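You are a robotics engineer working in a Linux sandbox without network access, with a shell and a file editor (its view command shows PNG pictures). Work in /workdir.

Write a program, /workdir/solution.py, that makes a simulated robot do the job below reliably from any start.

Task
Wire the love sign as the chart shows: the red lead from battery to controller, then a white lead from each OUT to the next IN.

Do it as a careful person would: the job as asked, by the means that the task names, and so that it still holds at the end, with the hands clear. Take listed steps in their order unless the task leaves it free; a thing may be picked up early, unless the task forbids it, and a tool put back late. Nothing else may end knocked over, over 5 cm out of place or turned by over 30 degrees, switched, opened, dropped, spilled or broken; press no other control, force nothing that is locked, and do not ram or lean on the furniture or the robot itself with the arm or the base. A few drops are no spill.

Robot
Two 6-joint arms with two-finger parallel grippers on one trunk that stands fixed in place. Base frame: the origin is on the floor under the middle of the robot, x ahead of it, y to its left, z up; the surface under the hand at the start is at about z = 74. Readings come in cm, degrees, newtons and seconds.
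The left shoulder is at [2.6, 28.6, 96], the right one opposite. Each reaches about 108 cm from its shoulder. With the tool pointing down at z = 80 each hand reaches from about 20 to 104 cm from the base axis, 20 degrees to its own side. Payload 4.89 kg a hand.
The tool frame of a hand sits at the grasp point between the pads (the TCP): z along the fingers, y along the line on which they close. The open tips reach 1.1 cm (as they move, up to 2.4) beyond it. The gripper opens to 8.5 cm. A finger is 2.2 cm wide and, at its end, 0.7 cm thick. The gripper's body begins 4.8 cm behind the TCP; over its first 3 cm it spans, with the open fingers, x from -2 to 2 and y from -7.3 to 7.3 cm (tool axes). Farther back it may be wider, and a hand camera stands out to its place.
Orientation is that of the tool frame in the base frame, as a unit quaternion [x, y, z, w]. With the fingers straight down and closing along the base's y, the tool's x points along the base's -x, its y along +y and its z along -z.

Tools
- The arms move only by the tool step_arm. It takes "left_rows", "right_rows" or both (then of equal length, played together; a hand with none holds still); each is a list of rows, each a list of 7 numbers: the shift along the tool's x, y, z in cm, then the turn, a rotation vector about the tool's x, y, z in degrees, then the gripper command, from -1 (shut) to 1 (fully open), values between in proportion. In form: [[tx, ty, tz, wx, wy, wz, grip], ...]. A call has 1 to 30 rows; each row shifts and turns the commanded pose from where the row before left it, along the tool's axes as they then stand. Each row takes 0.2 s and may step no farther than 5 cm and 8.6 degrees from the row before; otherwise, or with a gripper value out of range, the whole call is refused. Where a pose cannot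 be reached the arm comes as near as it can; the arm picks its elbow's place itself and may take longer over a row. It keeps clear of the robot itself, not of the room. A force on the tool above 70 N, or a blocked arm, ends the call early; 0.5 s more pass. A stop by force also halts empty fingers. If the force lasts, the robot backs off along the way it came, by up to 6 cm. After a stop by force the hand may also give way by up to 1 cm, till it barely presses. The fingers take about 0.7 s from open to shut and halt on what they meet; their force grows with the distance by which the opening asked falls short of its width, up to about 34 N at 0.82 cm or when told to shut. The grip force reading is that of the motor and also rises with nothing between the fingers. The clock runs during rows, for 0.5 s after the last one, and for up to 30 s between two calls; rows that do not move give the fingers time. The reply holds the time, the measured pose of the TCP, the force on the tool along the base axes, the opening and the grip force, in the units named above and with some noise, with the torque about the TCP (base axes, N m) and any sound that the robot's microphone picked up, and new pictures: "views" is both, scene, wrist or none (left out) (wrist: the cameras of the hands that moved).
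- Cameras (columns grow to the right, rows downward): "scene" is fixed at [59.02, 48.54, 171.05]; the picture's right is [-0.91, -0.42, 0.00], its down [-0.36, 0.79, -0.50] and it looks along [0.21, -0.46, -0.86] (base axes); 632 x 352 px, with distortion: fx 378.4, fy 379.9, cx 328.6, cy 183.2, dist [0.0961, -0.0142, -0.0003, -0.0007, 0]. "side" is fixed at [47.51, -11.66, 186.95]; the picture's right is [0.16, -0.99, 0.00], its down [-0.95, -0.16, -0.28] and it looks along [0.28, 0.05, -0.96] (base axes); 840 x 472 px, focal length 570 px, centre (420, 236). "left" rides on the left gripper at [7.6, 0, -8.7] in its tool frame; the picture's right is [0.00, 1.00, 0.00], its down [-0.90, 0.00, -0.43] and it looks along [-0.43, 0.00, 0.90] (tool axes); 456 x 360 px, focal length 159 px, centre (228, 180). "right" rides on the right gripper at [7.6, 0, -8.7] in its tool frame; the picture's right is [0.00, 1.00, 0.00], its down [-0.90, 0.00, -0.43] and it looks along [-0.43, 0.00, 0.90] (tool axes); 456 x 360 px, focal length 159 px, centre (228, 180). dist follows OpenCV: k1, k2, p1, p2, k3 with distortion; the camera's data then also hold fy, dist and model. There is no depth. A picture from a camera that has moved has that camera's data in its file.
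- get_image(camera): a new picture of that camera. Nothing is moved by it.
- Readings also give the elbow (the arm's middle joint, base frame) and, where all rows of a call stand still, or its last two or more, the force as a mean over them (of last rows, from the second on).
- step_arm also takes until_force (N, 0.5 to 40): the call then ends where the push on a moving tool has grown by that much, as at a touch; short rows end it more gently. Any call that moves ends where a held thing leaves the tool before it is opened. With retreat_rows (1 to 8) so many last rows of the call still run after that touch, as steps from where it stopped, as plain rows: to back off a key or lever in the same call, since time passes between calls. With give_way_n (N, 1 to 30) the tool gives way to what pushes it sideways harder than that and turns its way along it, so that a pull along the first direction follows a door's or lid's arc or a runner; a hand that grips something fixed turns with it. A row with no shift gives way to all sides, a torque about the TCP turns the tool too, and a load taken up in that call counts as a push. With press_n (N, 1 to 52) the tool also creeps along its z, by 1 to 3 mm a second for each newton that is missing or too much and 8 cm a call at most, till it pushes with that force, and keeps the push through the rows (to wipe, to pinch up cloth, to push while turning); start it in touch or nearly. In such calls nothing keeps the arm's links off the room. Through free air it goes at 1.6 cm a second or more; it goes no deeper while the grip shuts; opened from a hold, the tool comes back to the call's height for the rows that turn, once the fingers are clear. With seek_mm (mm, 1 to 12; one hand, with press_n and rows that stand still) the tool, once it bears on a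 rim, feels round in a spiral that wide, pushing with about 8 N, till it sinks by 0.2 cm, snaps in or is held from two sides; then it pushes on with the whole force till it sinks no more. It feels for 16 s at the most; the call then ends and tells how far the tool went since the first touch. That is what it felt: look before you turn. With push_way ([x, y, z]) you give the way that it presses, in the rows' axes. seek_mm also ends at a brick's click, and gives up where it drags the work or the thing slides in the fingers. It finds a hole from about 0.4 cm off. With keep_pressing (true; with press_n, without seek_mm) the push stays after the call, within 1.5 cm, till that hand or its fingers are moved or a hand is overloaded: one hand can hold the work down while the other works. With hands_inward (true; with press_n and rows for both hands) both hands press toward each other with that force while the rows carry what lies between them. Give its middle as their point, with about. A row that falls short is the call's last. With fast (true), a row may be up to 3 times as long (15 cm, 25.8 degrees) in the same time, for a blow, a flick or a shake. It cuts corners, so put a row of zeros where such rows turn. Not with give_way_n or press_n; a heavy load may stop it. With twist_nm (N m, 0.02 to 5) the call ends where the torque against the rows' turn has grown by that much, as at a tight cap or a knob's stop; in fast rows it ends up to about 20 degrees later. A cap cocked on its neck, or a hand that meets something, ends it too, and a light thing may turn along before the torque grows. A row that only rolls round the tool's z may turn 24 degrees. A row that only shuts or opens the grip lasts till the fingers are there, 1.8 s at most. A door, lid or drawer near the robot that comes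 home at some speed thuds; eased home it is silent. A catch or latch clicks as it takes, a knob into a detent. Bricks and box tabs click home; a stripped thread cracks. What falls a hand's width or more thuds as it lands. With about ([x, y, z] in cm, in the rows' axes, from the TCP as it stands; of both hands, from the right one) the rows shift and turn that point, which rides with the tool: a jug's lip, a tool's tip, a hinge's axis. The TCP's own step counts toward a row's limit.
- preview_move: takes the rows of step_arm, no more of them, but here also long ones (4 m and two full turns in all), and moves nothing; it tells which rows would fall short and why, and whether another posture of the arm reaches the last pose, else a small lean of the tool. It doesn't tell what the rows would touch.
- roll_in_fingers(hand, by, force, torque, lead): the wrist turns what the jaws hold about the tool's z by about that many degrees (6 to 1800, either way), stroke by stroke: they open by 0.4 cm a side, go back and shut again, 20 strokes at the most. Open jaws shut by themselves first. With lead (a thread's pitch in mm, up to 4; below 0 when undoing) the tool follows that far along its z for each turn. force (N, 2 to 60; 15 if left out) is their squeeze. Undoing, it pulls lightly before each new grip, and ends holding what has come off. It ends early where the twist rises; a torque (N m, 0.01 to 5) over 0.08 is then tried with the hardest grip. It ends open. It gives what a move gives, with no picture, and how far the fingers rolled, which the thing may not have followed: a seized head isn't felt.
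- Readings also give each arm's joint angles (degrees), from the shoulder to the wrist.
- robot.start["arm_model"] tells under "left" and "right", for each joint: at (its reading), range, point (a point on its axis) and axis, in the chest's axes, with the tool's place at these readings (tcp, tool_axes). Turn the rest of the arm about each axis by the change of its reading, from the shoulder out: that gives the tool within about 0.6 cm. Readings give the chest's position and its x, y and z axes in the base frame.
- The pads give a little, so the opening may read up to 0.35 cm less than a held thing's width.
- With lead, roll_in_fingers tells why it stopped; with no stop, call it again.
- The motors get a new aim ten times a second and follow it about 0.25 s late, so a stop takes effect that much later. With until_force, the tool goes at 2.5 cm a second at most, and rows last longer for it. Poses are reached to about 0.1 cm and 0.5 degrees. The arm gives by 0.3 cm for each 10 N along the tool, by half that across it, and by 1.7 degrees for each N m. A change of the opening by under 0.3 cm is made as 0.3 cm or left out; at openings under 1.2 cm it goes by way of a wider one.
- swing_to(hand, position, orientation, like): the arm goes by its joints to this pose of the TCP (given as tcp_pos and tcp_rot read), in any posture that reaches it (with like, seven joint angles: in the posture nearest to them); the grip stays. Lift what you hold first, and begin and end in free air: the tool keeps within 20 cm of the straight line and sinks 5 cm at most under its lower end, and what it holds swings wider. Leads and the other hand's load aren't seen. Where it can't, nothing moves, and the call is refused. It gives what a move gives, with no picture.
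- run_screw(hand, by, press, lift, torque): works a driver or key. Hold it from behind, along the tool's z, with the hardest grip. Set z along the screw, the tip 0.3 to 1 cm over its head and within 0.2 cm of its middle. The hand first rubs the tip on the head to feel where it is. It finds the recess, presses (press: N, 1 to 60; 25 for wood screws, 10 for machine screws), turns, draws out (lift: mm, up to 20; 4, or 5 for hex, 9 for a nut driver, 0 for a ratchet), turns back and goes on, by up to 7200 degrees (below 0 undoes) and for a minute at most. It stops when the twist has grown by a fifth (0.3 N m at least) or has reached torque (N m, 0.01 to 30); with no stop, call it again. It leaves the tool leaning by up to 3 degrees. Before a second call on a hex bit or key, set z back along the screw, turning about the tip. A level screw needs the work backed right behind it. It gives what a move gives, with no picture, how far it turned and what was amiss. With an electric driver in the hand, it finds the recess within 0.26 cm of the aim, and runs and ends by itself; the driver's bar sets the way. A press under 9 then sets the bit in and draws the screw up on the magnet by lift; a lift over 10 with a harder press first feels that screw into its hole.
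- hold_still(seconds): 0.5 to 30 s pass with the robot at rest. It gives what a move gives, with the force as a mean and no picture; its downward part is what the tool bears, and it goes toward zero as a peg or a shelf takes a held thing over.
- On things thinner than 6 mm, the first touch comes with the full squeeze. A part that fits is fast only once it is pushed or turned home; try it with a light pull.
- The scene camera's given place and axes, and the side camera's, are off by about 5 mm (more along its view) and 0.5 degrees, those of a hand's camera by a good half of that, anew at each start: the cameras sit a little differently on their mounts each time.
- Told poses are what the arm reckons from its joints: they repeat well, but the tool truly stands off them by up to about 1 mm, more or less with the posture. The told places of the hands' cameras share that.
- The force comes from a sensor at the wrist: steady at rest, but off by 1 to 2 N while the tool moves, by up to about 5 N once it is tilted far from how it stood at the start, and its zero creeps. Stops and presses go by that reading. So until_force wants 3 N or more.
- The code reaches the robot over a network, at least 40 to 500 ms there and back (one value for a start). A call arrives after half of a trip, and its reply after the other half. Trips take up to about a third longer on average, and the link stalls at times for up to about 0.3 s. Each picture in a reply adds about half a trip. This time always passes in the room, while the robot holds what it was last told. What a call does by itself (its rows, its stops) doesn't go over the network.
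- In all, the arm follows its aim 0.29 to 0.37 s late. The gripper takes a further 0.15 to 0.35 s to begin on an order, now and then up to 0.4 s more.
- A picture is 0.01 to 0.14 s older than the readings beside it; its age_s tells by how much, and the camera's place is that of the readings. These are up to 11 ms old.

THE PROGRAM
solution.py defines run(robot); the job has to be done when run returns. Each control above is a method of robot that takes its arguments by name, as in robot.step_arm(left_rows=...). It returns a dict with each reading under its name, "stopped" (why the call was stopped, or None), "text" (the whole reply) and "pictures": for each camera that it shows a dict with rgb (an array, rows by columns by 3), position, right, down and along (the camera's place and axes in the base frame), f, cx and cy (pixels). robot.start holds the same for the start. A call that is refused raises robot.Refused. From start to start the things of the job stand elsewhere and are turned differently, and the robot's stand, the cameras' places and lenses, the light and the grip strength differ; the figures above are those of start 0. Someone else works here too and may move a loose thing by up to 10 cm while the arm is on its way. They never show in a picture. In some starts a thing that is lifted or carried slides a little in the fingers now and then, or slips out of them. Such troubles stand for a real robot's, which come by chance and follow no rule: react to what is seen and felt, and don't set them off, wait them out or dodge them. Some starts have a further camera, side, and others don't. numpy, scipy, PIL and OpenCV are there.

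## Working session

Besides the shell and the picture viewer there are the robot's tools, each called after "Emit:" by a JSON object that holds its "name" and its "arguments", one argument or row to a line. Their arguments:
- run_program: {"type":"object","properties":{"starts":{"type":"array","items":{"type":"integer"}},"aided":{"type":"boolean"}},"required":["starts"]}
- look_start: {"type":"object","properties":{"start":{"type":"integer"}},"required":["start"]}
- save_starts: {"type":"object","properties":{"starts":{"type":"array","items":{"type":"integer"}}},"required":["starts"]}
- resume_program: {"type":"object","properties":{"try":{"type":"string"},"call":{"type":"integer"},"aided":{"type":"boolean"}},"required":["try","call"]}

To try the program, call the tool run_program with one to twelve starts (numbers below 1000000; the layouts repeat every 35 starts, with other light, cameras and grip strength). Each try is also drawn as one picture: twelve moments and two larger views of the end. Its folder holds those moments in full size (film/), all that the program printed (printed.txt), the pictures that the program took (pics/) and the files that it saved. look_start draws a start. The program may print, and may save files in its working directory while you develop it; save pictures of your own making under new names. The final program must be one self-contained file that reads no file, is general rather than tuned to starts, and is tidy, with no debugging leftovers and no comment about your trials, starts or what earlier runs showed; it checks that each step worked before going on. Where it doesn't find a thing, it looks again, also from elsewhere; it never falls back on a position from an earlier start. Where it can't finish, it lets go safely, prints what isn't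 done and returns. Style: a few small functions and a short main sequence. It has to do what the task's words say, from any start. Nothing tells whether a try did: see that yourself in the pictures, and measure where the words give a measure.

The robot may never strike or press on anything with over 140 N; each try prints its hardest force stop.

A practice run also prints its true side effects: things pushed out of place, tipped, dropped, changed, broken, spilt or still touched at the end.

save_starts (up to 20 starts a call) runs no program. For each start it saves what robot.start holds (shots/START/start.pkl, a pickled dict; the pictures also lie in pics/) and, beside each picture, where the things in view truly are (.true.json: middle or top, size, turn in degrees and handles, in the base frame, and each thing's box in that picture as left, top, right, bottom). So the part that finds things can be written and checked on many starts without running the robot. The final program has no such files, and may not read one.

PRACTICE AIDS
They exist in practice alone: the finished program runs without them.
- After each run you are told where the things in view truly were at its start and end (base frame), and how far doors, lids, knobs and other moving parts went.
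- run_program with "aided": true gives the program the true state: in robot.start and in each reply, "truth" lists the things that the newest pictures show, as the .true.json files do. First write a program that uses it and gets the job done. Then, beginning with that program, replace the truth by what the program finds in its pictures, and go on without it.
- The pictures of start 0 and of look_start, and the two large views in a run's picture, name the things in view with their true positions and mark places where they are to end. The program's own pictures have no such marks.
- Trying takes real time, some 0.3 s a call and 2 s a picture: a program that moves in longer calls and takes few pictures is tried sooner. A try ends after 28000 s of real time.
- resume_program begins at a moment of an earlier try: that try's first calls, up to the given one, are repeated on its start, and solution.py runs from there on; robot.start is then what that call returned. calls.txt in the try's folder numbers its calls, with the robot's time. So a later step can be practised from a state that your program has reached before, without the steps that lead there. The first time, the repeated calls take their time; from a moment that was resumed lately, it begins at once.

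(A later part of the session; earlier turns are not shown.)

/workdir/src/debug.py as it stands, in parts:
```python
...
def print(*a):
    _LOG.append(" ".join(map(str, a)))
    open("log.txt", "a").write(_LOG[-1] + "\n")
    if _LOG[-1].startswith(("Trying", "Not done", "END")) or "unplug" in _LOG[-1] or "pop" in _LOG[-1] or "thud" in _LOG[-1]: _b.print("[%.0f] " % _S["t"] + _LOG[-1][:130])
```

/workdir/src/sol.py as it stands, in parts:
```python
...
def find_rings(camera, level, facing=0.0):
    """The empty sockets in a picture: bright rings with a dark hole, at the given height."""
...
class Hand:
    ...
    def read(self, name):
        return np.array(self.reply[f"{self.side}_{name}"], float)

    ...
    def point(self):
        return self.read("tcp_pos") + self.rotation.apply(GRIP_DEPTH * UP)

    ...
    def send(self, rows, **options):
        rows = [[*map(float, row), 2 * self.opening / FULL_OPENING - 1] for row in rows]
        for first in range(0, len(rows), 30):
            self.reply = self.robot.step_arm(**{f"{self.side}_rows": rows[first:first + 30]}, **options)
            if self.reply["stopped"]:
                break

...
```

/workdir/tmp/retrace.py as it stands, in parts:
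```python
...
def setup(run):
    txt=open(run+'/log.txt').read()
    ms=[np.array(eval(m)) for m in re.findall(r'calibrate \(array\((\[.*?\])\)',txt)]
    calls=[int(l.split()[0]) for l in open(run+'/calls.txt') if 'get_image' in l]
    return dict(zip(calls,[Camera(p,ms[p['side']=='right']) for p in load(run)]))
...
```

```bash
cd /workdir && cat tmp/maps.py tmp/pics.py tmp/retrace.py tmp/util.py; ls runs/012_start14 | head -50; grep -v "send" runs/012_start14/log.txt | cut -c1-220
```

```text
import sys; sys.path.insert(0,'/workdir/tmp')
from util import *
run=glob.glob('/workdir/runs/'+sys.argv[1])[0]
ims=[]
for n in sys.argv[2:]:
    im=cv2.imread(f'{run}/map{int(n):02d}.png')[...,::-1][90:400,150:1000].copy(); im=cv2.resize(im,None,fx=.75,fy=.75,interpolation=cv2.INTER_AREA)
    cv2.putText(im,n,(5,20),0,.7,(255,255,0),2); im[-1]=90; im[:,-1]=90; ims.append(im)
sheet(ims,2,'/workdir/tmp/a.png')
import sys; sys.path.insert(0,'/workdir/tmp')
from util import *
# usage: pics.py run call [call...]  : picture taken at or after that call number; several runs separated by /
ims=[]
for spec in ' '.join(sys.argv[1:]).split('/'):
    a=spec.split(); run=glob.glob('/workdir/runs/'+a[0])[0]; P=load(run)
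    calls=[int(l.split()[0]) for l in open(run+'/calls.txt') if 'get_image' in l]
    for c in a[1:]:
        k=[i for i,x in enumerate(calls) if x>=int(c)][0]
        im=P[k]['rgb'][::-1,::-1].copy(); cv2.putText(im,f"{a[0]} c{calls[k]} {P[k]['side']}",(5,20),0,.6,(255,255,0),2); ims.append(im)
sheet(ims,3,'/workdir/tmp/a.png')
from util import *
from sol import *
def setup(run):
    txt=open(run+'/log.txt').read()
    ms=[np.array(eval(m)) for m in re.findall(r'calibrate \(array\((\[.*?\])\)',txt)]
    calls=[int(l.split()[0]) for l in open(run+'/calls.txt') if 'get_image' in l]
    return dict(zip(calls,[Camera(p,ms[p['side']=='right']) for p in load(run)]))
if __name__=='__main__':
  for run,face,y0,items in (('011_start8',90.,29.25,[(192,4),(202,4),(220,4),(236,4)]),('011_start6',85.,29.25,[(130,2),(140,2),(156,2),(184,2),(212,2)])):
    C=setup('/workdir/runs/'+run); row=Row([[face,y0-6.5*i,76.2] for i in range(10)])
    for c,out in items:
        cam=C[c]; raised,table=Map([cam],row,2.2),Map([cam],row)
        plugs={i:raised.fit_plug(raised.layers[False],row.seat(i),0.) for i in (out,out+1)}
        filled=[i for i,p in plugs.items() if p.score>.6]
        ends=[Plug(cam.meet(cam.project(row.seat(i)-2.5*row.inward),table.corner,UP)+2.5*row.inward,0.,1.) for i in filled]
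        loose=loose_plugs(table,row,False)
        print(run,c,filled,[(p[-1].round(0)[:2].tolist(), e is not None) for p,e in [table.follow(False,e,ends+loose) for e in ends]])
import json, glob, os, re, sys, numpy as np, cv2
sys.path.insert(0,'/workdir/src')
def load(run, side=None):
    out=[]
    for f in sorted(glob.glob(run+'/pics/*.png')):
        n=os.path.basename(f)[:-4]
        if n.startswith('000') or not n.endswith(('left','right')): continue
        if side and not n.endswith(side): continue
        d=json.load(open(f[:-4]+'.json')); d['rgb']=cv2.imread(f)[...,::-1].copy(); d['name']=n; d['side']=n.split('_')[1]
        out.append(d)
    return out
def truth(start):
    th={}
    for f in glob.glob(f'/workdir/shots/{start}/pics/*.true.json'):
        for t in json.load(open(f))['things']: th[(t['name'],tuple(t['centre']))]=t
    return list(th.values())
def sheet(ims,cols,path,scale=1):
    ims=[cv2.resize(i,None,fx=scale,fy=scale,interpolation=cv2.INTER_CUBIC if scale>1 else cv2.INTER_AREA) for i in ims]
    while len(ims)%cols: ims.append(ims[0]*0)
    cv2.imwrite(path,np.vstack([np.hstack(ims[i:i+cols]) for i in range(0,len(ims),cols)])[...,::-1])
calls.txt
film
film.png
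log.txt
map01.png
map02.png
map03.png
map04.png
map05.png
map06.png
map07.png
map08.png
map09.png
map10.png
map11.png
map12.png
map13.png
map14.png
map15.png
map16.png
map17.png
map18.png
map19.png
map20.png
map21.png
map22.png
map23.png
map24.png
map25.png
pics
printed.txt
solution.py
[0 c0] find_row 
calibrate (array([-0.22,  0.21, -0.11,  0.12,  0.1 ,  0.07]), np.float64(76.09890084248717))
calibrate (array([-0.  , -0.  , -0.03, -0.12, -0.01,  0.36]), np.float64(76.27160076770352))
     -> find_row True
[42 c32] back_box  9
     socket 9 [ 85.15 -35.15  76.27] True looks 2
     -> back_box True
[57 c40] back_box  0
     socket 0 [85.02 24.6  76.27] True looks 1
     -> back_box True
[72 c47] advance  0
[74 c49] plug_first  0
     map01 (80.45,26.07,82,s0.78) (81.45,-3.59,-79,s0.76)
[92 c61] take  hold(left 79.88,22.12,83 back 4.0) True
     -> take -0.21
[105 c67] draw_out hold(left 79.88,22.12,83 back 4.0)  0
[105 c67] lay left  [73.11 -0.11 74.66] -90.09
[128 c74] advance  0
[131 c76] plug_first  0
     map02 (70.55,25.29,92,s0.86) (72.66,-3.76,-104,s0.82)
[149 c88] take  hold(left 72.74,-3.42,-104 back 0.0) True
     -> take -0.01
[164 c96] draw_out hold(left 72.74,-3.42,-104 back 0.0)  0
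[164 c96] lay left  [79.52 24.61 79.27] 56.91
[182 c100] push_home left  0 -0.01
     socket 0 [84.99 24.57 76.27] True looks 1
     -> push_home True
[195 c107] advance  0
     map03 (65.24,3.73,-119,s0.87)
[197 c109] plug_second  1  
[197 c109] take  hold(left 65.41,4.03,-119 back 0.0) True
     -> take -0.04
[210 c116] push_home left  1 -0.04
     socket 1 [84.89 17.68 76.27] True looks 1
     -> push_home True
[224 c123] advance  0
     map04
     -> advance True
[226 c125] advance  2
[235 c129] plug_first  2
     map05 (65.37,-1.10,80,s0.91) (72.19,37.48,100,s0.91) (79.59,41.56,64,s0.89) (66.99,14.75,-107,s0.89) (60.44,-30.64,-100,s0.83) (65.37,-8.04,85,s0.81) (63.01,-37.68,-94,s0.80)
[255 c141] take  hold(left 67.09,15.09,-107 back 0.0) False
     -> take -0.04
[268 c147] draw_out hold(left 67.09,15.09,-107 back 0.0)  2
[284 c150] lay left  [79.52 11.24 79.1 ] 69.91
[302 c154] push_home left  2 -0.04
     socket 2 [84.91 11.23 76.27] True looks 1
     -> push_home True
[315 c161] advance  2
     map06 (65.37,-1.14,81,s0.92) (69.38,-11.02,-100,s0.91) (60.44,-31.06,-100,s0.84) (65.40,-8.14,84,s0.82)
[324 c165] plug_second  3  
[324 c165] take  hold(right 69.44,-10.67,-100 back 0.0) False
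     -> take 0.04
[337 c172] push_home right  3 0.04
     socket 3 [85.07  4.71 76.27] True looks 1
     -> push_home True
[351 c179] advance  2
     map07 (65.33,-1.14,82,s0.92) (60.42,-31.06,-100,s0.84) (65.38,-8.06,84,s0.81)
     -> advance True
[353 c181] advance  4
[356 c183] plug_first  4
     map08 (65.37,-1.13,81,s0.92) (60.43,-30.62,-100,s0.84) (62.99,-37.69,-94,s0.81) (65.40,-7.99,84,s0.81)
[376 c195] take  hold(right 60.49,-30.28,-100 back 0.0) False
     -> take 0.03
[392 c203] draw_out hold(right 60.49,-30.28,-100 back 0.0)  4
[392 c203] lay right  [79.61 -1.72 79.27] 69.91
[410 c207] push_home right  4 0.03
     socket 4 [85.1  -1.7  76.27] True looks 1
     -> push_home True
[424 c214] advance  4
     map09 (65.37,-7.93,86,s0.91) (69.83,-24.73,-94,s0.89) (63.01,-37.97,-94,s0.81)
[426 c216] plug_second  5  
[426 c216] take  hold(right 69.86,-24.38,-94 back 0.0) False
     -> take 0.03
[439 c223] push_home right  5 0.03
     socket 5 [85.09 -8.26 76.27] True looks 1
     -> push_home True
[452 c230] advance  4
     map10 (65.36,-7.92,85,s0.92) (63.01,-38.10,-94,s0.81)
     -> advance True
[454 c232] advance  6
[456 c234] plug_first  6
     map11 (65.35,-8.04,86,s0.90) (63.01,-37.64,-94,s0.83)
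[474 c246] take  hold(right 63.03,-37.29,-94 back 0.0) False
     -> take 0.02
[489 c254] draw_out hold(right 63.03,-37.29,-94 back 0.0)  6
[489 c254] lay right  [ 79.6  -14.77  79.27] 64.91
[507 c258] push_home right  6 0.02
     socket 6 [ 85.09 -14.72  76.27] True looks 1
     -> push_home True
[520 c265] advance  6
     map12 (66.35,-35.79,-113,s0.89)
[523 c267] plug_second  7  
[523 c267] take  hold(right 66.49,-35.46,-113 back 0.0) False
     -> take 0.04
[536 c274] push_home right  7 0.04
     socket 7 [ 85.09 -21.28  76.27] True looks 1
     -> push_home True
[550 c281] advance  6
     map13 (77.98,5.98,16,s0.62)
     -> advance True
[552 c283] advance  8
[555 c285] plug_first  8
     map14
Trying again: no lead lies where it can be taken
[572 c297] advance  8
[579 c301] plug_first  8
     map15
Trying again: no lead lies where it can be taken
[596 c313] advance  8
[603 c317] plug_first  8
     map16
Trying again: no lead lies where it can be taken
[621 c329] advance  8
[628 c333] plug_first  8
     map17
Trying again: no lead lies where it can be taken
[644 c345] advance  8
[651 c349] plug_first  8
     map18
Trying again: no lead lies where it can be taken
[668 c361] advance  8
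[675 c365] plug_first  8
     map19
Trying again: no lead lies where it can be taken
[691 c377] advance  8
[698 c381] plug_first  8
     map20
Trying again: no lead lies where it can be taken
[717 c393] advance  8
[723 c397] plug_first  8
     map21
Trying again: no lead lies where it can be taken
[741 c409] advance  8
[748 c413] plug_first  8
     map22
Trying again: no lead lies where it can be taken
[766 c425] advance  8
[773 c429] plug_first  8
     map23
Trying again: no lead lies where it can be taken
[790 c441] advance  8
[797 c445] plug_first  8
     map24
Trying again: no lead lies where it can be taken
[814 c457] advance  8
[820 c461] plug_first  8
     map25
Trying again: no lead lies where it can be taken
Not done: no lead lies where it can be taken
END sim 840 s real 374 s calls 475
```

```bash
cd /workdir && python tmp/maps.py 012_start14 5 6 8 11 12 13 14 15
```

```text
(no output)
```

View /workdir/tmp/a.png

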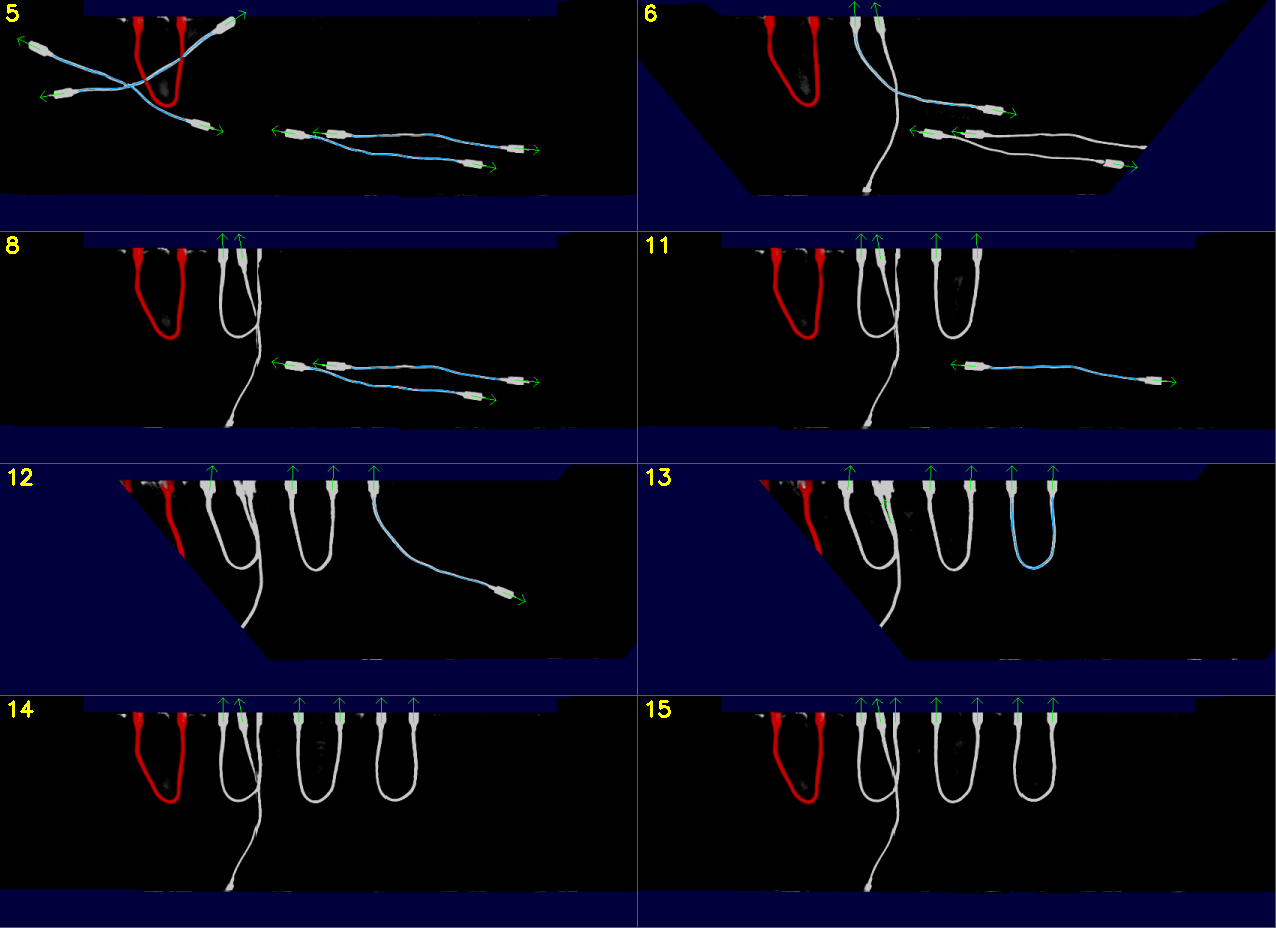

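```bash
cd /workdir && sed -n '/c141/,/c161/p' runs/012_start14/log.txt | cut -c1-200; echo; sed -n '/advance  2/,$p' runs/012_start6/log.txt | cut -c1-200 | head -120; python tmp/maps.py 012_start6 1 3 4 5 6 7 8 9 10 11
```

```text
[255 c141] take  hold(left 67.09,15.09,-107 back 0.0) False
     send left [67.09 14.98 74.62] F [-0.2  0.3  1. ] w 2.45 touch 
     send left [67.09 15.   74.73] F [-0.1  0.1  0.5] w 1.39  
     -> take -0.04
[268 c147] draw_out hold(left 67.09,15.09,-107 back 0.0)  2
     send left [ 66.85 -16.12  82.25] F [0.1 0.5 0.2] w 1.36  
[284 c150] lay left  [79.52 11.24 79.1 ] 69.91
[302 c154] push_home left  2 -0.04
     socket 2 [84.91 11.23 76.27] True looks 1
     send left [83.25 11.2  76.24] F [-1.3  0.2  0.4] w 1.36 touch snap
     send left [83.26 11.19 76.26] F [-0.6  0.3  0.3] w 2.45  
     -> push_home True
[315 c161] advance  2

[182 c95] advance  2
[185 c97] plug_first  2
     map04 (76.75,-37.90,-88,s0.93) (70.08,-5.81,76,s0.90) (69.59,28.22,81,s0.89) (75.27,-8.30,95,s0.89) (68.31,41.70,72,s0.88) (65.42,-1.43,-99,s0.88) (63.03,-34.58,-104,s0.87) (59.01,13.24,-108,s0.8
[205 c109] take  hold(left 59.12,13.57,-108 back 0.0) False
     send left [59.3  13.68 74.63] F [ 0.4 -0.5  1. ] w 2.43 touch 
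     send left [59.28 13.67 74.73] F [-0.1 -0.1  0.7] w 1.34  
     -> take 0.09
[223 c117] draw_out hold(left 59.12,13.57,-108 back 0.0)  2
[223 c117] lay left  [79.45 16.15 79.07] 85.00
[243 c121] push_home left  2 0.09
     socket 2 [84.95 16.18 76.14] True looks 1
     send left [83.24 16.18 76.27] F [-3.2 -1.7 -0.6] w 1.34 touch snap
     send left [83.36 16.25 76.25] F [-0.5 -0.2  0.1] w 2.43  
     -> push_home True
[258 c128] advance  2
     map05 (70.11,-5.83,76,s0.90) (65.43,-1.48,-99,s0.88) (69.58,28.28,81,s0.86) (76.19,-36.65,-90,s0.84) (74.93,-6.77,102,s0.65)
[260 c130] plug_second  3  
[260 c130] take  hold(left 75.89,-2.50,-82 back 4.0) False
     send left [75.95 -2.45 74.56] F [-0.4  0.2  1.3] w 2.4 touch 
     send left [75.95 -2.44 74.58] F [-0.1  0.7  0.9] w 0.29  
     -> take -0.06
     send left [71.03  6.03 74.67] F [-0.4  0.   0.8] w 2.37  
[278 c138] advance  2
     map06 (70.08,-5.83,76,s0.90) (74.37,-6.67,105,s0.90) (67.95,-0.51,-91,s0.88) (65.40,-1.50,-99,s0.88) (69.58,28.32,81,s0.86) (76.26,-36.51,-88,s0.79)
[282 c140] plug_second  3  
[282 c140] take  hold(left 67.67,9.99,-94 back 8.0) False
     send left [67.67 10.03 74.54] F [-0.3  0.7  0.6] w 2.37 touch 
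     send left [67.67 10.03 74.57] F [-0.1  0.8  1.2] w 0.51  
     -> take -0.07
     send left [75.09  7.72 74.75] F [-0.3  0.3  0.7] w 2.4  
[304 c148] advance  2
     map07 (74.35,-6.68,105,s0.90) (69.43,25.18,104,s0.88) (70.07,-5.88,76,s0.87) (76.29,-36.77,-88,s0.84) (70.59,-1.40,-140,s0.84) (67.52,-1.92,-138,s0.83)
[308 c150] plug_second  3  
[308 c150] take  hold(left 73.93,8.23,-63 back 9.0) False
     send left [73.89  8.22 74.91] F [-0.3  0.   1.5] w 2.4 touch 
     send left [73.88  8.21 74.94] F [-0.5  0.1  0.9] w 0.06  
Trying again: the fingers do not hold the lead
     send left [73.9   8.23 74.91] F [0.8 1.2 2.5] w 2.37  
[322 c156] advance  2
     map08 (74.34,-6.65,105,s0.90) (67.04,-3.39,-120,s0.89) (69.39,25.38,101,s0.88) (76.24,-36.55,-88,s0.81) (69.93,-2.85,-125,s0.81) (70.06,-6.01,74,s0.73)
[324 c158] plug_second  3  
[324 c158] take  hold(left 71.78,9.77,-74 back 11.0) False
     send left [71.82  9.81 74.56] F [-0.4  0.   0.8] w 2.4 touch 
     send left [71.82  9.8  74.59] F [-0.2 -0.2  1.2] w 0.48  
     -> take -0.05
     send left [69.67 11.66 74.68] F [-0.1  0.5  0.9] w 2.37  
[347 c166] advance  2
     map09 (68.39,-2.31,-108,s0.90) (70.07,-5.85,76,s0.90) (74.33,-6.58,105,s0.90) (65.49,-2.06,-101,s0.88) (69.16,26.93,104,s0.88) (76.26,-36.55,-88,s0.82)
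[352 c168] plug_second  3  
[352 c168] take  hold(left 67.34,4.45,-114 back 4.0) False
     send left [67.39  4.45 74.57] F [0.4 0.6 1. ] w 2.37 touch 
     send left [67.39  4.45 74.6 ] F [0.4 0.2 0.2] w 0.19  
Trying again: the fingers do not hold the lead
     send left [67.39  4.45 74.6 ] F [0.  0.4 0.8] w 2.4  
[367 c174] advance  2
     map10 (70.05,-5.85,76,s0.90) (68.37,-2.42,-110,s0.90) (74.32,-6.66,105,s0.89) (65.86,-2.05,-105,s0.88) (69.52,27.16,98,s0.88) (76.24,-36.73,-87,s0.81)
[371 c176] plug_second  3  
[371 c176] take  hold(left 69.65,7.91,-109 back 8.0) False
     send left [69.66  7.88 74.56] F [0.  0.  0.8] w 2.4 touch 
     send left [69.67  7.87 74.58] F [0.1 0.2 0.5] w 0.32  
     -> take -0.06
     send left [75.06  7.77 74.74] F [ 0.3 -0.2  0.7] w 2.4  
[390 c184] advance  2
     map11 (74.36,-6.67,105,s0.90) (69.18,-0.71,-128,s0.87) (69.33,26.42,112,s0.86) (76.31,-36.64,-90,s0.82) (70.11,-5.94,74,s0.77) (70.47,-2.14,-122,s0.75)
[394 c186] plug_second  3  
[394 c186] take  hold(left 72.69,3.61,-94 back 4.0) False
     send left [72.72  3.65 74.56] F [-0.1  0.6  0.7] w 2.4 touch 
     send left [72.71  3.64 74.58] F [-0.2  0.1  1. ] w 0.32  
     -> take -0.06
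     send left [65.64  5.92 74.71] F [0.  0.2 0.4] w 2.4  
[412 c194] advance  2
     map12 (70.88,-6.09,68,s0.90) (74.37,-6.64,104,s0.90) (69.31,26.72,110,s0.87) (76.25,-36.75,-88,s0.82) (61.95,0.27,-136,s0.80) (62.30,2.94,-168,s0.77)
[417 c196] plug_second  3  
[417 c196] take  hold(left 62.20,0.51,-136 back 0.0) False
     send left [62.31  0.46 75.82] F [-0.2  0.1  1.1] w 2.4 touch 
     send left [62.32  0.45 75.99] F [-0.1  0.4  3.4] w 0.0  
Trying again: the fingers do not hold the lead
     send left [62.33  0.47 75.87] F [-0.4  0.4  0.7] w 2.4  
[433 c204] advance  2
     map13 (70.88,-6.09,68,s0.90) (74.35,-6.65,104,s0.90) (69.31,26.72,110,s0.87) (76.27,-36.74,-90,s0.83) (61.93,0.24,-136,s0.82) (62.27,3.00,-170,s0.78)
[438 c206] plug_second  3  
[438 c206] take  hold(left 62.18,0.48,-136 back 0.0) False
     send left [62.26  0.4  75.76] F [ 0.2 -0.1  2. ] w 2.4 touch 
     send left [62.23  0.46 75.99] F [-0.1  0.3  4.6] w 0.0  
Trying again: the fingers do not hold the lead
     send left [62.23  0.48 75.83] F [-0.2  0.6  0.7] w 2.4  
[453 c214] advance  2
     map14 (70.90,-6.10,68,s0.90) (74.37,-6.59,104,s0.90) (69.34,26.72,110,s0.86) (76.31,-36.54,-90,s0.83) (61.82,0.38,-136,s0.81) (62.22,3.17,-170,s0.79)
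[458 c216] plug_second  3  
[458 c216] take  hold(left 67.65,7.71,-125 back 7.0) False
     send left [67.68  7.66 74.56] F [0.  0.5 1. ] w 2.4 touch 
     send left [67.67  7.67 74.58] F [-0.1  0.4  1.8] w 0.32  
     -> take -0.06
     send left [74.96  6.74 74.97] F [0.2 0.2 0.8] w 2.4  
[478 c224] advance  2
     map15 (74.34,-6.66,104,s0.90) (69.15,26.07,114,s0.87) (76.27,-36.70,-88,s0.80) (70.87,-6.19,67,s0.79)
[482 c226] plug_second  3  
[482 c226] take  hold(left 71.57,12.26,-78 back 13.0) False
     send left [71.66 12.24 74.54] F [-0.4  0.7  1.3] w 2.4 touch 
     send left [71.67 12.24 74.55] F [0.2 0.1 1.1] w 0.26  
     -> take -0.09
     send left [71.13 12.55 74.67] F [0.5 0.2 0.7] w 2.43  
Not done: the fingers do not hold the lead
END sim 506 s real 247 s calls 236
```

View /workdir/tmp/a.png

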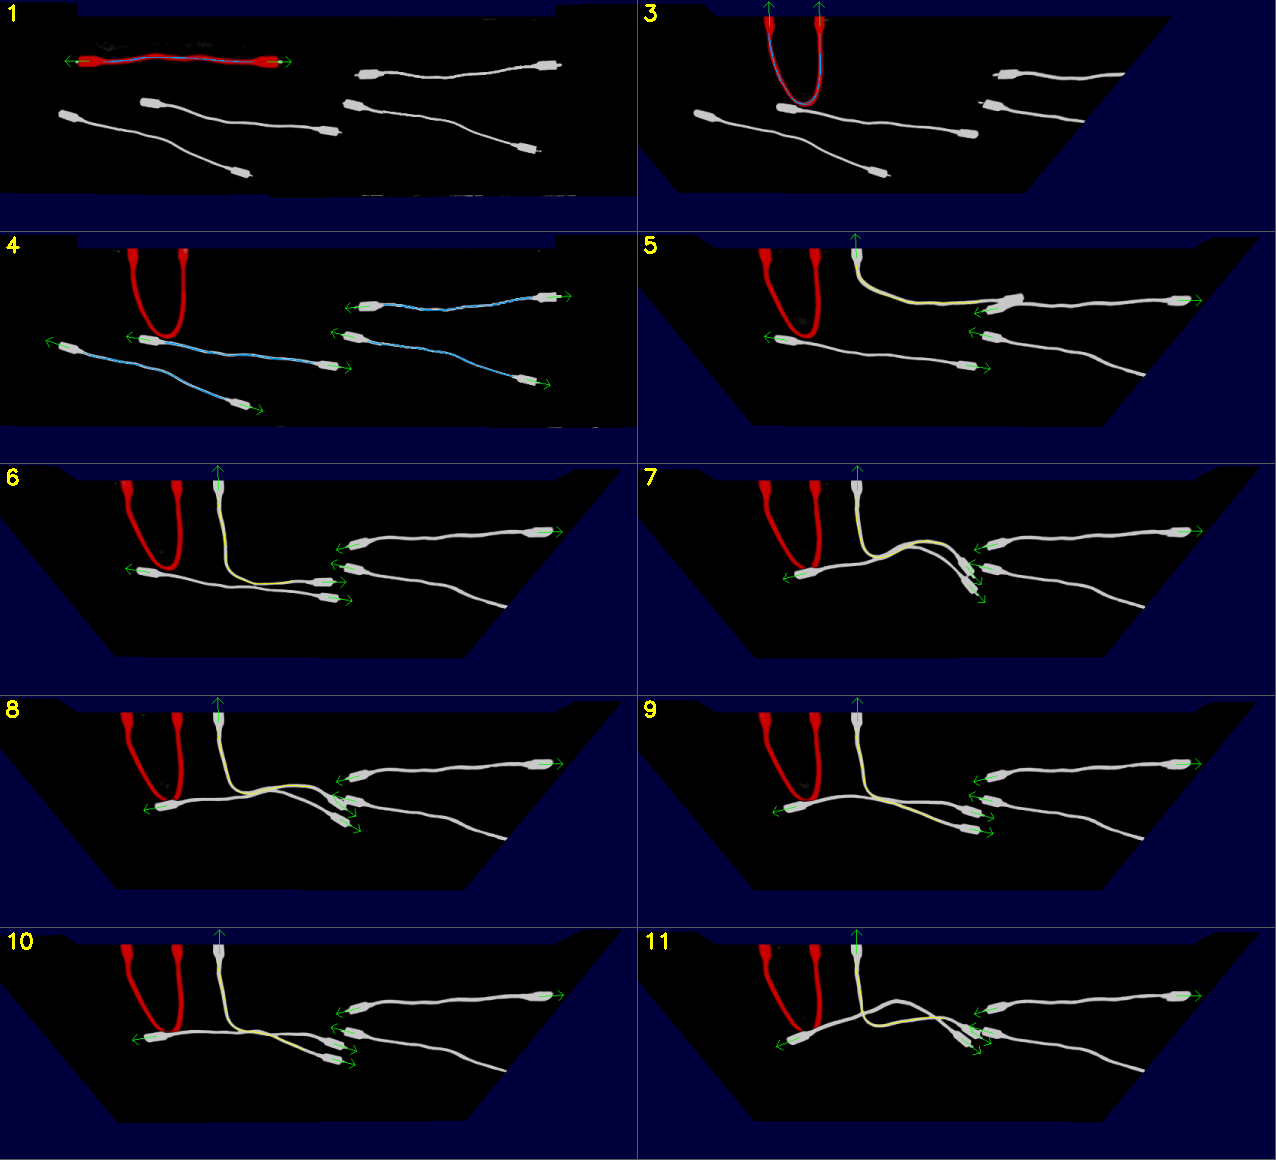

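View /workdir/runs/012_start14/film.png

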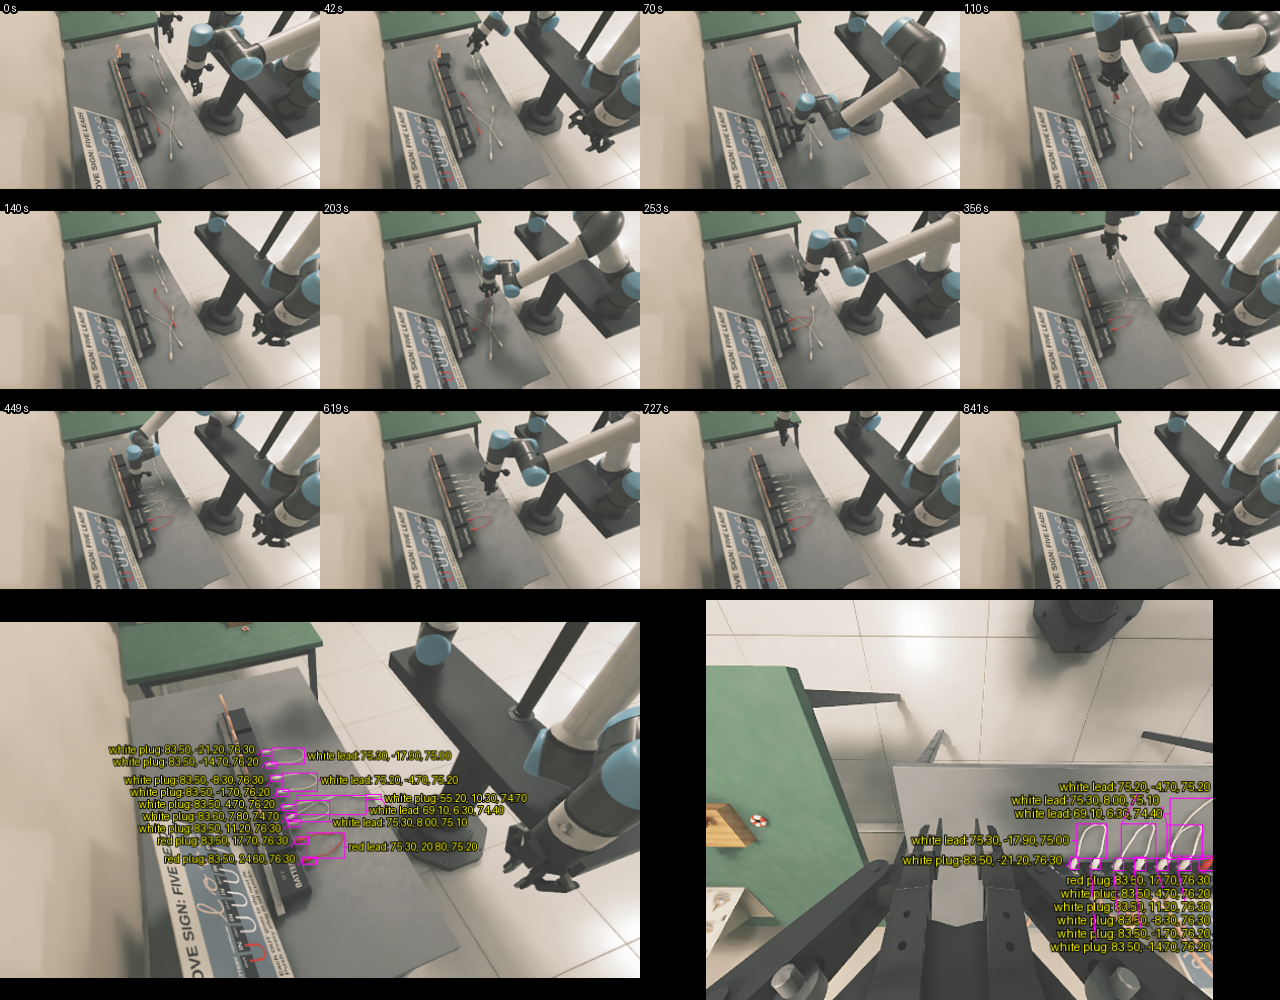

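```bash
cd /workdir && for s in 17 19 15; do echo "=== $s"; grep -v "send\|-> \|draw_out\|calib\|advance" runs/012_start$s/log.txt | cut -c1-150 | sed 's/,s0\.[0-9]*//g' | head -42; done
```

```text
=== 17
[0 c0] find_row 
[44 c32] back_box  9
     socket 9 [ 85.12 -39.83  76.22] True looks 1
[56 c37] back_box  0
     socket 0 [85.3  20.14 76.22] True looks 1
[74 c46] plug_first  0
     map01 (81.02,9.36,-96)
[92 c58] take  hold(left 85.30,38.20,92 back 0.0) True
[107 c66] lay left  [79.8  20.13 79.22] 65.09
[126 c70] push_home left  0 0.00
     socket 0 [84.5  21.73 76.22] True looks 1
     SHORT left [83.85 21.73 76.23] [-0.67 -0.05  0.12] [  5.3  52.    0.   69.7 126.   90.5   5.2]
     SHORT left [83.17 21.69 83.35] [ 0.63  0.03 -0.05] [  5.3  47.3   0.   67.9 121.   90.8   5.2]
     map02 (67.28,-0.89,-131)
[142 c79] plug_second  1  
[142 c79] take  hold(left 67.51,-0.63,-131 back 0.0) True
[156 c86] push_home left  1 -0.01
     socket 1 [85.   12.72 76.22] True looks 1
     map03
[182 c99] plug_first  2
     map04 (70.12,5.81,-106) (74.02,-51.50,-98) (78.24,-21.93,82) (77.37,-4.64,-77) (72.80,35.25,92) (70.68,24.16,104,s0
[201 c111] take  hold(left 72.81,34.90,92 back 0.0) False
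[226 c119] lay left  [79.57  6.26 79.22] 70.09
[248 c124] push_home left  2 -0.04
     socket 2 [84.97  6.19 76.22] True looks 1
     map05 (76.94,-2.27,-86) (70.19,-17.25,-94) (78.19,-22.27,82) (62.25,-5.60,100) (71.45,27.22,104) (68.86,-35.19,-78,
[270 c135] plug_second  3  
[270 c135] take  hold(right 70.22,-16.90,-94 back 0.0) False
[284 c142] push_home right  3 0.02
     socket 3 [85.05 -0.28 76.22] True looks 1
     map06 (78.21,-22.27,82) (71.49,27.23,105) (62.31,-5.61,100) (76.91,-2.33,-86) (68.91,-35.23,-78)
[303 c153] plug_first  4
     map07 (73.99,-51.46,-98) (78.27,-21.82,81) (62.32,-5.54,100) (68.87,-34.77,-77) (71.46,26.75,106) (76.95,-2.32,-86,
[321 c165] take  hold(left 71.56,26.41,106 back 0.0) False
[349 c174] lay left  [79.51 -6.82 79.2 ] 70.09
[372 c179] push_home left  4 0.00
     socket 4 [85.01 -6.82 76.22] True looks 1
     map08 (71.47,-30.09,-99) (78.24,-22.03,82) (62.32,-5.50,100) (73.96,-51.94,-98) (68.88,-34.98,-78)
[395 c190] plug_second  5  
[395 c190] take  hold(right 71.53,-29.75,-99 back 0.0) False
[409 c197] push_home right  5 0.00
     socket 5 [ 85.06 -13.28  76.22] True looks 1
=== 19
[0 c0] find_row 
[47 c32] back_box  9
     socket 9 [ 84.92 -34.19  76.12] True looks 1
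[58 c37] back_box  0
     socket 0 [84.99 24.48 76.12] True looks 1
[78 c46] plug_first  0
     map01 (78.79,36.94,92) (80.28,7.20,-86)
[97 c58] take  hold(left 78.80,36.59,92 back 0.0) True
[112 c66] lay left  [79.49 24.49 79.12] 69.89
[131 c70] push_home left  0 0.19
     socket 0 [84.96 24.47 76.12] True looks 1
     map02 (71.94,0.61,-88)
[152 c81] plug_second  1  
[152 c81] take  hold(left 71.93,0.96,-88 back 0.0) True
[165 c88] push_home left  1 0.16
     socket 1 [84.97 17.8  76.12] True looks 1
     map03
[191 c101] plug_first  2
     map04 (72.60,-42.76,-68) (75.79,-2.72,-94) (79.64,-34.67,-88) (79.73,-4.87,90) (66.97,36.54,92) (68.42,6.70,-87
[211 c113] take  hold(left 66.98,36.19,92 back 0.0) False
[237 c121] lay left  [79.47 11.3  79.11] 64.89
[258 c126] push_home left  2 0.16
     socket 2 [85.03 11.32 76.12] True looks 1
[278 c135] lay left  [65.94 -4.13 74.89] -90.11
[310 c146] plug_first  2
     map05 (75.67,-2.74,-94) (79.62,-34.80,-89) (72.56,-42.66,-68) (66.13,-4.50,-96) (79.73,-4.87,89) (65.99,25.24,93,s0
[330 c158] take  hold(left 75.70,-2.40,-94 back 0.0) False
[352 c166] lay left  [79.53 11.33 79.12] 69.89
[371 c170] push_home left  2 0.16
     socket 2 [83.85 11.39 76.12] True looks 1
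     map06 (79.75,-4.95,89) (66.12,-4.58,-96) (70.31,-11.99,-92) (79.65,-35.26,-88) (65.97,25.29,92) (61.14,-15.49,112,s
[397 c182] plug_second  3  
[397 c182] take  hold(right 70.32,-11.64,-92 back 0.0) False
[411 c189] push_home right  3 0.10
     socket 3 [84.89  4.77 76.12] True looks 1
     map07 (66.13,-4.61,-96) (79.74,-4.98,89) (65.96,25.23,92) (79.65,-35.37,-88) (61.05,-15.55,114) (72.67,-43.58,-68,s
[432 c200] plug_first  4
     map08 (72.56,-42.71,-68) (66.14,-4.50,-96) (79.63,-34.79,-90) (79.73,-4.92,90) (66.00,25.20,92) (61.10,-15.32,112,s
[452 c212] take  hold(left 66.01,24.85,92 back 0.0) False
[466 c218] lay left  [79.5  -1.68 79.11] 74.89
[486 c222] push_home left  4 0.15
     socket 4 [84.97 -1.65 76.12] True looks 1
=== 15
[0 c0] find_row 
[48 c32] back_box  9
     socket 9 [ 84.92 -34.77  76.18] True looks 1
[59 c37] back_box  0
     socket 0 [85.19 25.26 76.18] True looks 1
[80 c46] plug_first  0
     map01 (74.66,27.45,94) (76.25,-2.23,-88)
[99 c58] take  hold(left 74.68,27.10,94 back 0.0) True
[116 c66] lay left  [79.69 25.28 79.18] 64.87
[133 c70] push_home left  0 0.16
     socket 0 [85.22 25.3  76.18] True looks 1
     map02 (68.97,2.30,-98)
[149 c79] plug_second  1  
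[149 c79] take  hold(left 69.01,2.65,-98 back 0.0) True
[163 c86] push_home left  1 0.12
     socket 1 [85.13 17.69 76.18] True looks 1
     map03
[189 c99] plug_first  2
     map04 (73.71,-9.44,100) (59.59,1.30,-102) (65.99,-8.29,90) (77.71,45.63,97) (65.98,30.26,77) (79.45,-38.63,-78
[209 c111] take  hold(left 77.75,45.28,97 back 0.0) False
[232 c119] lay left  [79.55 11.14 79.24] 64.87
[254 c124] push_home left  2 0.13
     socket 2 [85.15 11.2  76.18] True looks 1
     map05 (68.24,-10.72,-106) (59.57,1.18,-102) (73.74,-9.53,100) (65.87,-8.48,87) (79.53,-39.36,-78) (65.92,30.56,78,s
[278 c135] plug_second  3  
[278 c135] take  hold(right 68.34,-10.39,-106 back 0.0) False
[291 c142] push_home right  3 0.65
     socket 3 [84.88  4.67 76.18] True looks 1
     map06 (59.59,1.18,-102) (73.73,-9.53,100) (65.99,-8.48,86) (79.46,-39.22,-79) (65.94,30.60,78) (65.53,-38.21,-91,s0
[311 c153] plug_first  4
     map07 (59.61,1.27,-102) (73.74,-9.48,100) (65.99,-8.43,87) (65.97,30.24,77) (79.50,-38.64,-76) (65.57,-38.02,-90,s0
[331 c165] take  hold(left 65.90,29.90,77 back 0.0) False
[344 c171] lay left  [79.53 -1.84 79.24] 69.87
[364 c175] push_home left  4 0.13
     socket 4 [85.09 -1.79 76.18] True looks 1
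     map08 (66.03,-8.32,86) (69.94,-25.38,-96) (79.74,-38.85,-78) (74.08,-9.23,101) (65.51,-38.56,-92)
[388 c186] plug_second  5  
[388 c186] take  hold(right 69.98,-25.04,-96 back 0.0) False
[402 c193] push_home right  5 -0.01
     socket 5 [84.89 -8.34 76.18] True looks 1
     map09 (66.02,-8.33,86) (79.77,-38.91,-77) (74.08,-9.28,100) (65.51,-38.56,-92)
[422 c204] plug_first  6
```

```bash
cd /workdir && sed -n '/c46\]/,/c99\]/p' runs/012_start17/log.txt | cut -c1-170; echo ======; sed -n '/c126\]/,/c146\]/p;/c170\]/,/c182\]/p' runs/012_start19/log.txt | cut -c1-170; echo =====;  sed -n '/c135\]/,/c153\]/p' runs/012_start15/log.txt | cut -c1-170; python tmp/pics.py 012_start17 45 71 78 98 / 012_start19 127 136 171 181 / 012_start15 136
```

```text
[74 c46] plug_first  0
     map01 (81.02,9.36,-96,s0.77)
[92 c58] take  hold(left 85.30,38.20,92 back 0.0) True
     send left [85.18 38.35 74.63] F [-1.2 -0.2  1.1] w 2.4 touch 
     send left [85.16 38.35 74.73] F [-1.  -0.2 -0.1] w 1.41  
     -> take 0.00
[107 c66] draw_out hold(left 85.30,38.20,92 back 0.0)  0
[107 c66] lay left  [79.8  20.13 79.22] 65.09
[126 c70] push_home left  0 0.00
     socket 0 [84.5  21.73 76.22] True looks 1
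     send left [83.18 21.68 76.35] F [-19.4  -0.6   3.9] w 1.41  snap
     SHORT left [83.85 21.73 76.23] [-0.67 -0.05  0.12] [  5.3  52.    0.   69.7 126.   90.5   5.2]
     send left [83.17 21.69 76.35] F [-0.9 -0.3 -0.5] w 2.43  
     SHORT left [83.17 21.69 83.35] [ 0.63  0.03 -0.05] [  5.3  47.3   0.   67.9 121.   90.8   5.2]
     -> push_home True
[140 c77] advance  0
     map02 (67.28,-0.89,-131,s0.86)
[142 c79] plug_second  1  
[142 c79] take  hold(left 67.51,-0.63,-131 back 0.0) True
     send left [67.47 -0.46 74.61] F [-0.7  0.1  1. ] w 2.43 touch 
     send left [67.45 -0.45 74.71] F [-0.4 -0.1  0.3] w 1.36  
     -> take -0.01
[156 c86] push_home left  1 -0.01
     socket 1 [85.   12.72 76.22] True looks 1
     send left [83.15 12.76 76.32] F [-2.8  0.2  1.1] w 1.36 touch snap
     send left [83.2  12.77 76.29] F [-0.7 -0.5 -0.4] w 2.4  
     -> push_home True
[171 c93] advance  0
     map03
     -> advance True
[173 c95] advance  2
[182 c99] plug_first  2
======
[258 c126] push_home left  2 0.16
     socket 2 [85.03 11.32 76.12] True looks 1
     send left [82.78 11.24 76.23] F [-0.8 -0.7  0.9] w 1.37 touch 
     send left [82.81 11.24 76.21] F [-2.1  0.3 -0.4] w 1.37 touch 
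     send left [82.9  11.25 76.18] F [-1.9 -0.3 -0.4] w 1.37 touch 
     send left [82.91 11.26 76.13] F [-0.7  0.1 -1.7] w 1.37 touch 
     -> push_home False
[278 c135] lay left  [65.94 -4.13 74.89] -90.11
     send left [65.94 -4.34 75.06] F [0.2 0.2 0.3] w 2.44  
[300 c142] advance  2
[310 c146] plug_first  2
[371 c170] push_home left  2 0.16
     socket 2 [83.85 11.39 76.12] True looks 1
     send left [82.83 11.26 76.36] F [-10.2  -2.8   2.8] w 1.37  
     send left [83.24 11.32 76.32] F [-8.4 -4.1  1.8] w 1.37  snap
     send left [83.23 11.32 76.31] F [-0.2  0.5  0.1] w 2.41  
     -> push_home True
[387 c178] advance  2
     map06 (79.75,-4.95,89,s0.91) (66.12,-4.58,-96,s0.91) (70.31,-11.99,-92,s0.89) (79.65,-35.26,-88,s0.88) (65.97,25.29,92,s0.86) (61.14,-15.49,112,s0.72) (72.67,-43.59,
[397 c182] plug_second  3  
=====
[278 c135] plug_second  3  
[278 c135] take  hold(right 68.34,-10.39,-106 back 0.0) False
     send right [ 68.35 -10.33  75.25] F [0.5 0.2 0.9] w 2.4 touch 
     send right [ 68.22 -10.38  75.34] F [0.4 0.1 0.1] w 1.28  
     -> take 0.65
[291 c142] push_home right  3 0.65
     socket 3 [84.88  4.67 76.18] True looks 1
     send right [83.36  4.79 76.99] F [-1.8  0.1  1.8] w 1.24 touch snap
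     send right [83.36  4.77 76.95] F [-0.3 -0.2 -0.3] w 2.4  
     -> push_home True
[307 c149] advance  2
     map06 (59.59,1.18,-102,s0.91) (73.73,-9.53,100,s0.90) (65.99,-8.48,86,s0.88) (79.46,-39.22,-79,s0.86) (65.94,30.60,78,s0.84) (65.53,-38.21,-91,s0.68)
     -> advance True
[309 c151] advance  4
[311 c153] plug_first  4
```

View /workdir/tmp/a.png

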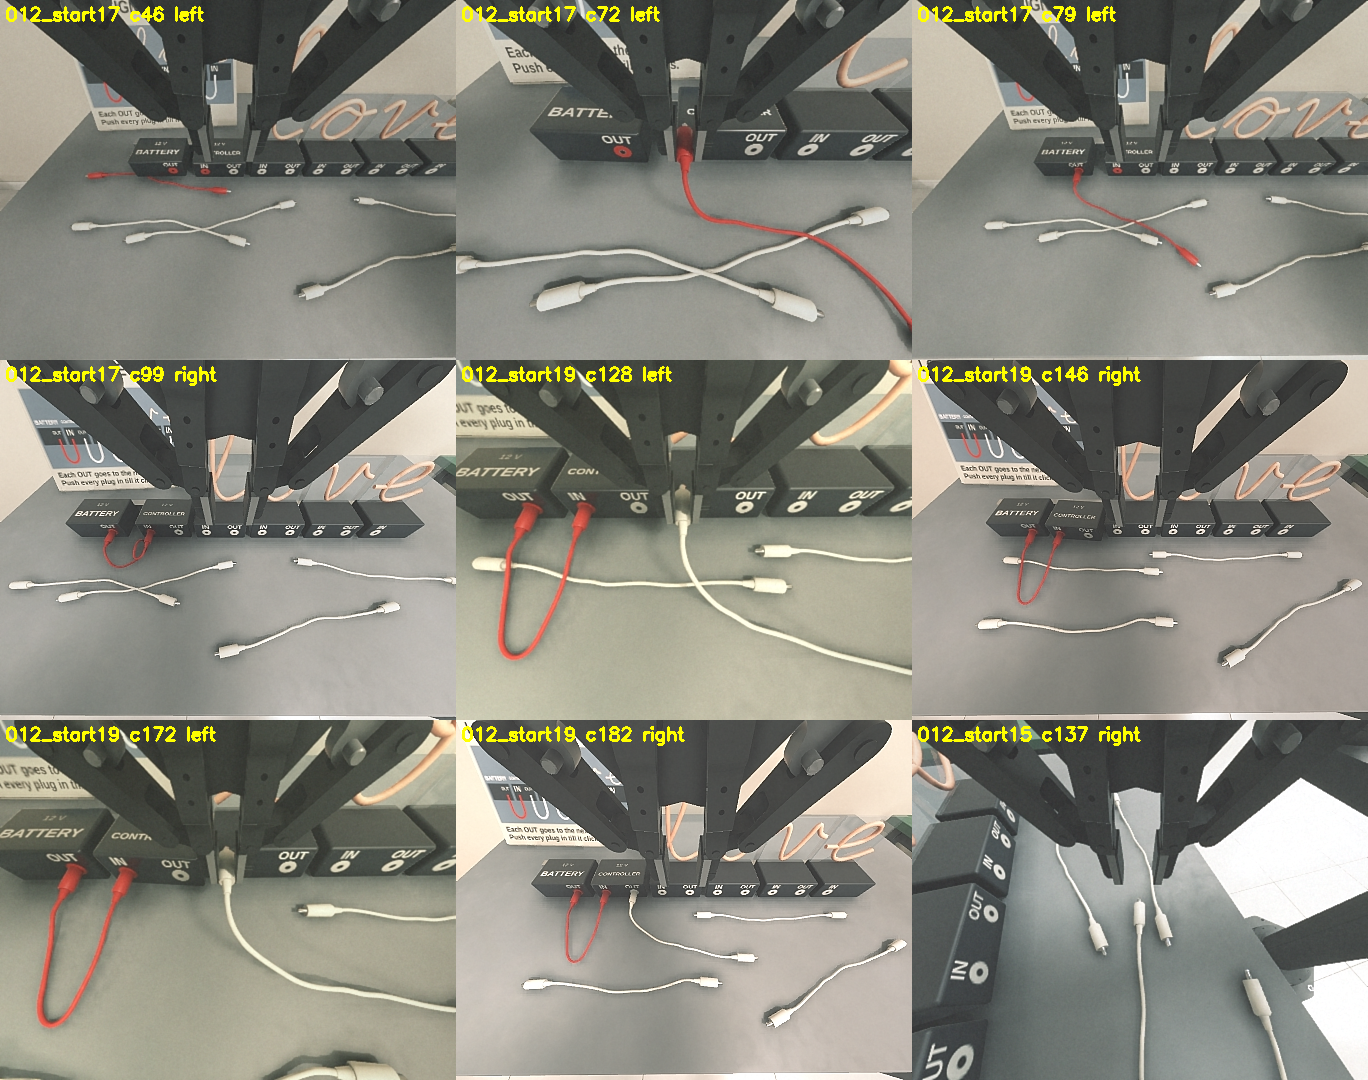

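```bash
cd /workdir/tmp && cat > t1.py <<'E'
from retrace import *
C=setup('/workdir/runs/012_start17')
for c,cam in C.items():
    if 30<c<100:
        r=[x for x in find_rings(cam,76.22) if x.red]
        print(c,cam.picture['side'],cam.position.round(0),[x.point[:2].round(1).tolist() for x in r])
E
python t1.py; cat ../runs/012_start17/printed.txt | tail -5; sed -n '56,72p' ../runs/012_start17/calls.txt | cut -c1-150
```

```text
32 right [ 54. -29.  89.] [[85.1, 12.7]]
37 right [ 72. -45.  91.] []
44 left [72. 14. 91.] [[85.3, 20.1], [85.0, 12.7]]
46 left [ 62.   8. 105.] [[85.2, 20.0], [85.0, 12.6]]
48 left [ 62.  33. 105.] [[85.1, 12.6], [85.3, 19.8]]
50 left [ 62.  12. 105.] [[85.3, 20.0], [85.0, 12.6]]
54 right [ 62. -10. 105.] [[85.0, 12.7], [85.4, 20.4]]
56 right [ 62. -31. 105.] [[85.0, 12.7], [85.3, 20.6]]
58 right [ 62. -53. 105.] []
62 left [86. 29. 93.] []
72 left [72. 15. 91.] [[84.5, 21.7]]
79 left [ 62.   8. 105.] [[85.0, 12.6]]
81 left [73.  6. 93.] []
88 left [72.  7. 91.] [[85.0, 12.7]]
95 left [ 62.   8. 105.] []
99 right [ 62.  -5. 105.] []
[660] END sim 660 s real 334 s calls 325
56 89.8 s get_image
57 92.0 s step_arm
58 92.1 s get_image
59 94.0 s step_arm
60 96.1 s step_arm
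61 99.7 s step_arm
62 99.8 s get_image
63 101.5 s step_arm
64 104.8 s step_arm
65 106.0 s step_arm
66 107.3 s step_arm
67 111.7 s step_arm
68 117.1 s step_arm
69 119.6 s hold_still
70 125.8 s step_arm
71 128.6 s step_arm
72 128.6 s get_image
```

```bash
cd /workdir && for d in runs/011_* runs/012_*; do python - $d <<'E'
import re,sys,numpy as np
t=open(sys.argv[1]+'/log.txt').read()
S=[(int(i),float(x),float(y)) for i,x,y in re.findall(r'socket (\d) \[ *([-\d.]+) +([-\d.]+)',t)]
face=85 if np.median([s[1] for s in S])<87 else 90
first={}
o=[]
for i,x,y in S:
    if abs(x-face)>0.35: o.append(f'{i}:x{x}')
    if i in first and abs(first[i]-y)>0.3: o.append(f'{i}:y{first[i]}->{y}')
    first[i]=y
print(sys.argv[1][5:],face,o,'fail',t.count('push_home False'),'retry',re.findall('Trying again: (.{14})',t)[:3],'2nd',len(re.findall(r'touch \n     send.*touch snap',t)))
E
done; grep -h "Someone\|moved\|slip" runs/01[12]_*/printed.txt | head
```

```text
011_start2 85 [] fail 0 retry [] 2nd 0
011_start3 85 ['8:x84.34'] fail 1 retry [] 2nd 0
011_start4 85 [] fail 0 retry [] 2nd 0
011_start5 85 [] fail 0 retry [] 2nd 0
011_start6 85 [] fail 0 retry [] 2nd 0
011_start7 85 [] fail 0 retry [] 2nd 0
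011_start8 90 [] fail 0 retry ['the fingers do', 'the right arm ', 'the left arm w'] 2nd 0
011_start9 85 [] fail 0 retry [] 2nd 1
012_start10 85 [] fail 0 retry [] 2nd 0
012_start11 90 [] fail 1 retry ['the fingers do'] 2nd 1
012_start12 85 [] fail 0 retry [] 2nd 0
012_start13 85 [] fail 0 retry [] 2nd 0
012_start14 85 [] fail 0 retry ['no lead lies w', 'no lead lies w', 'no lead lies w'] 2nd 0
012_start15 85 [] fail 0 retry [] 2nd 1
012_start16 85 [] fail 0 retry [] 2nd 0
012_start17 85 ['0:x84.5', '0:y20.14->21.73'] fail 0 retry [] 2nd 0
012_start18 85 [] fail 0 retry [] 2nd 0
012_start19 85 ['2:x83.85'] fail 1 retry [] 2nd 1
012_start6 85 [] fail 0 retry ['the fingers do', 'the fingers do', 'the fingers do'] 2nd 0
012_start8 90 [] fail 0 retry [] 2nd 0
```

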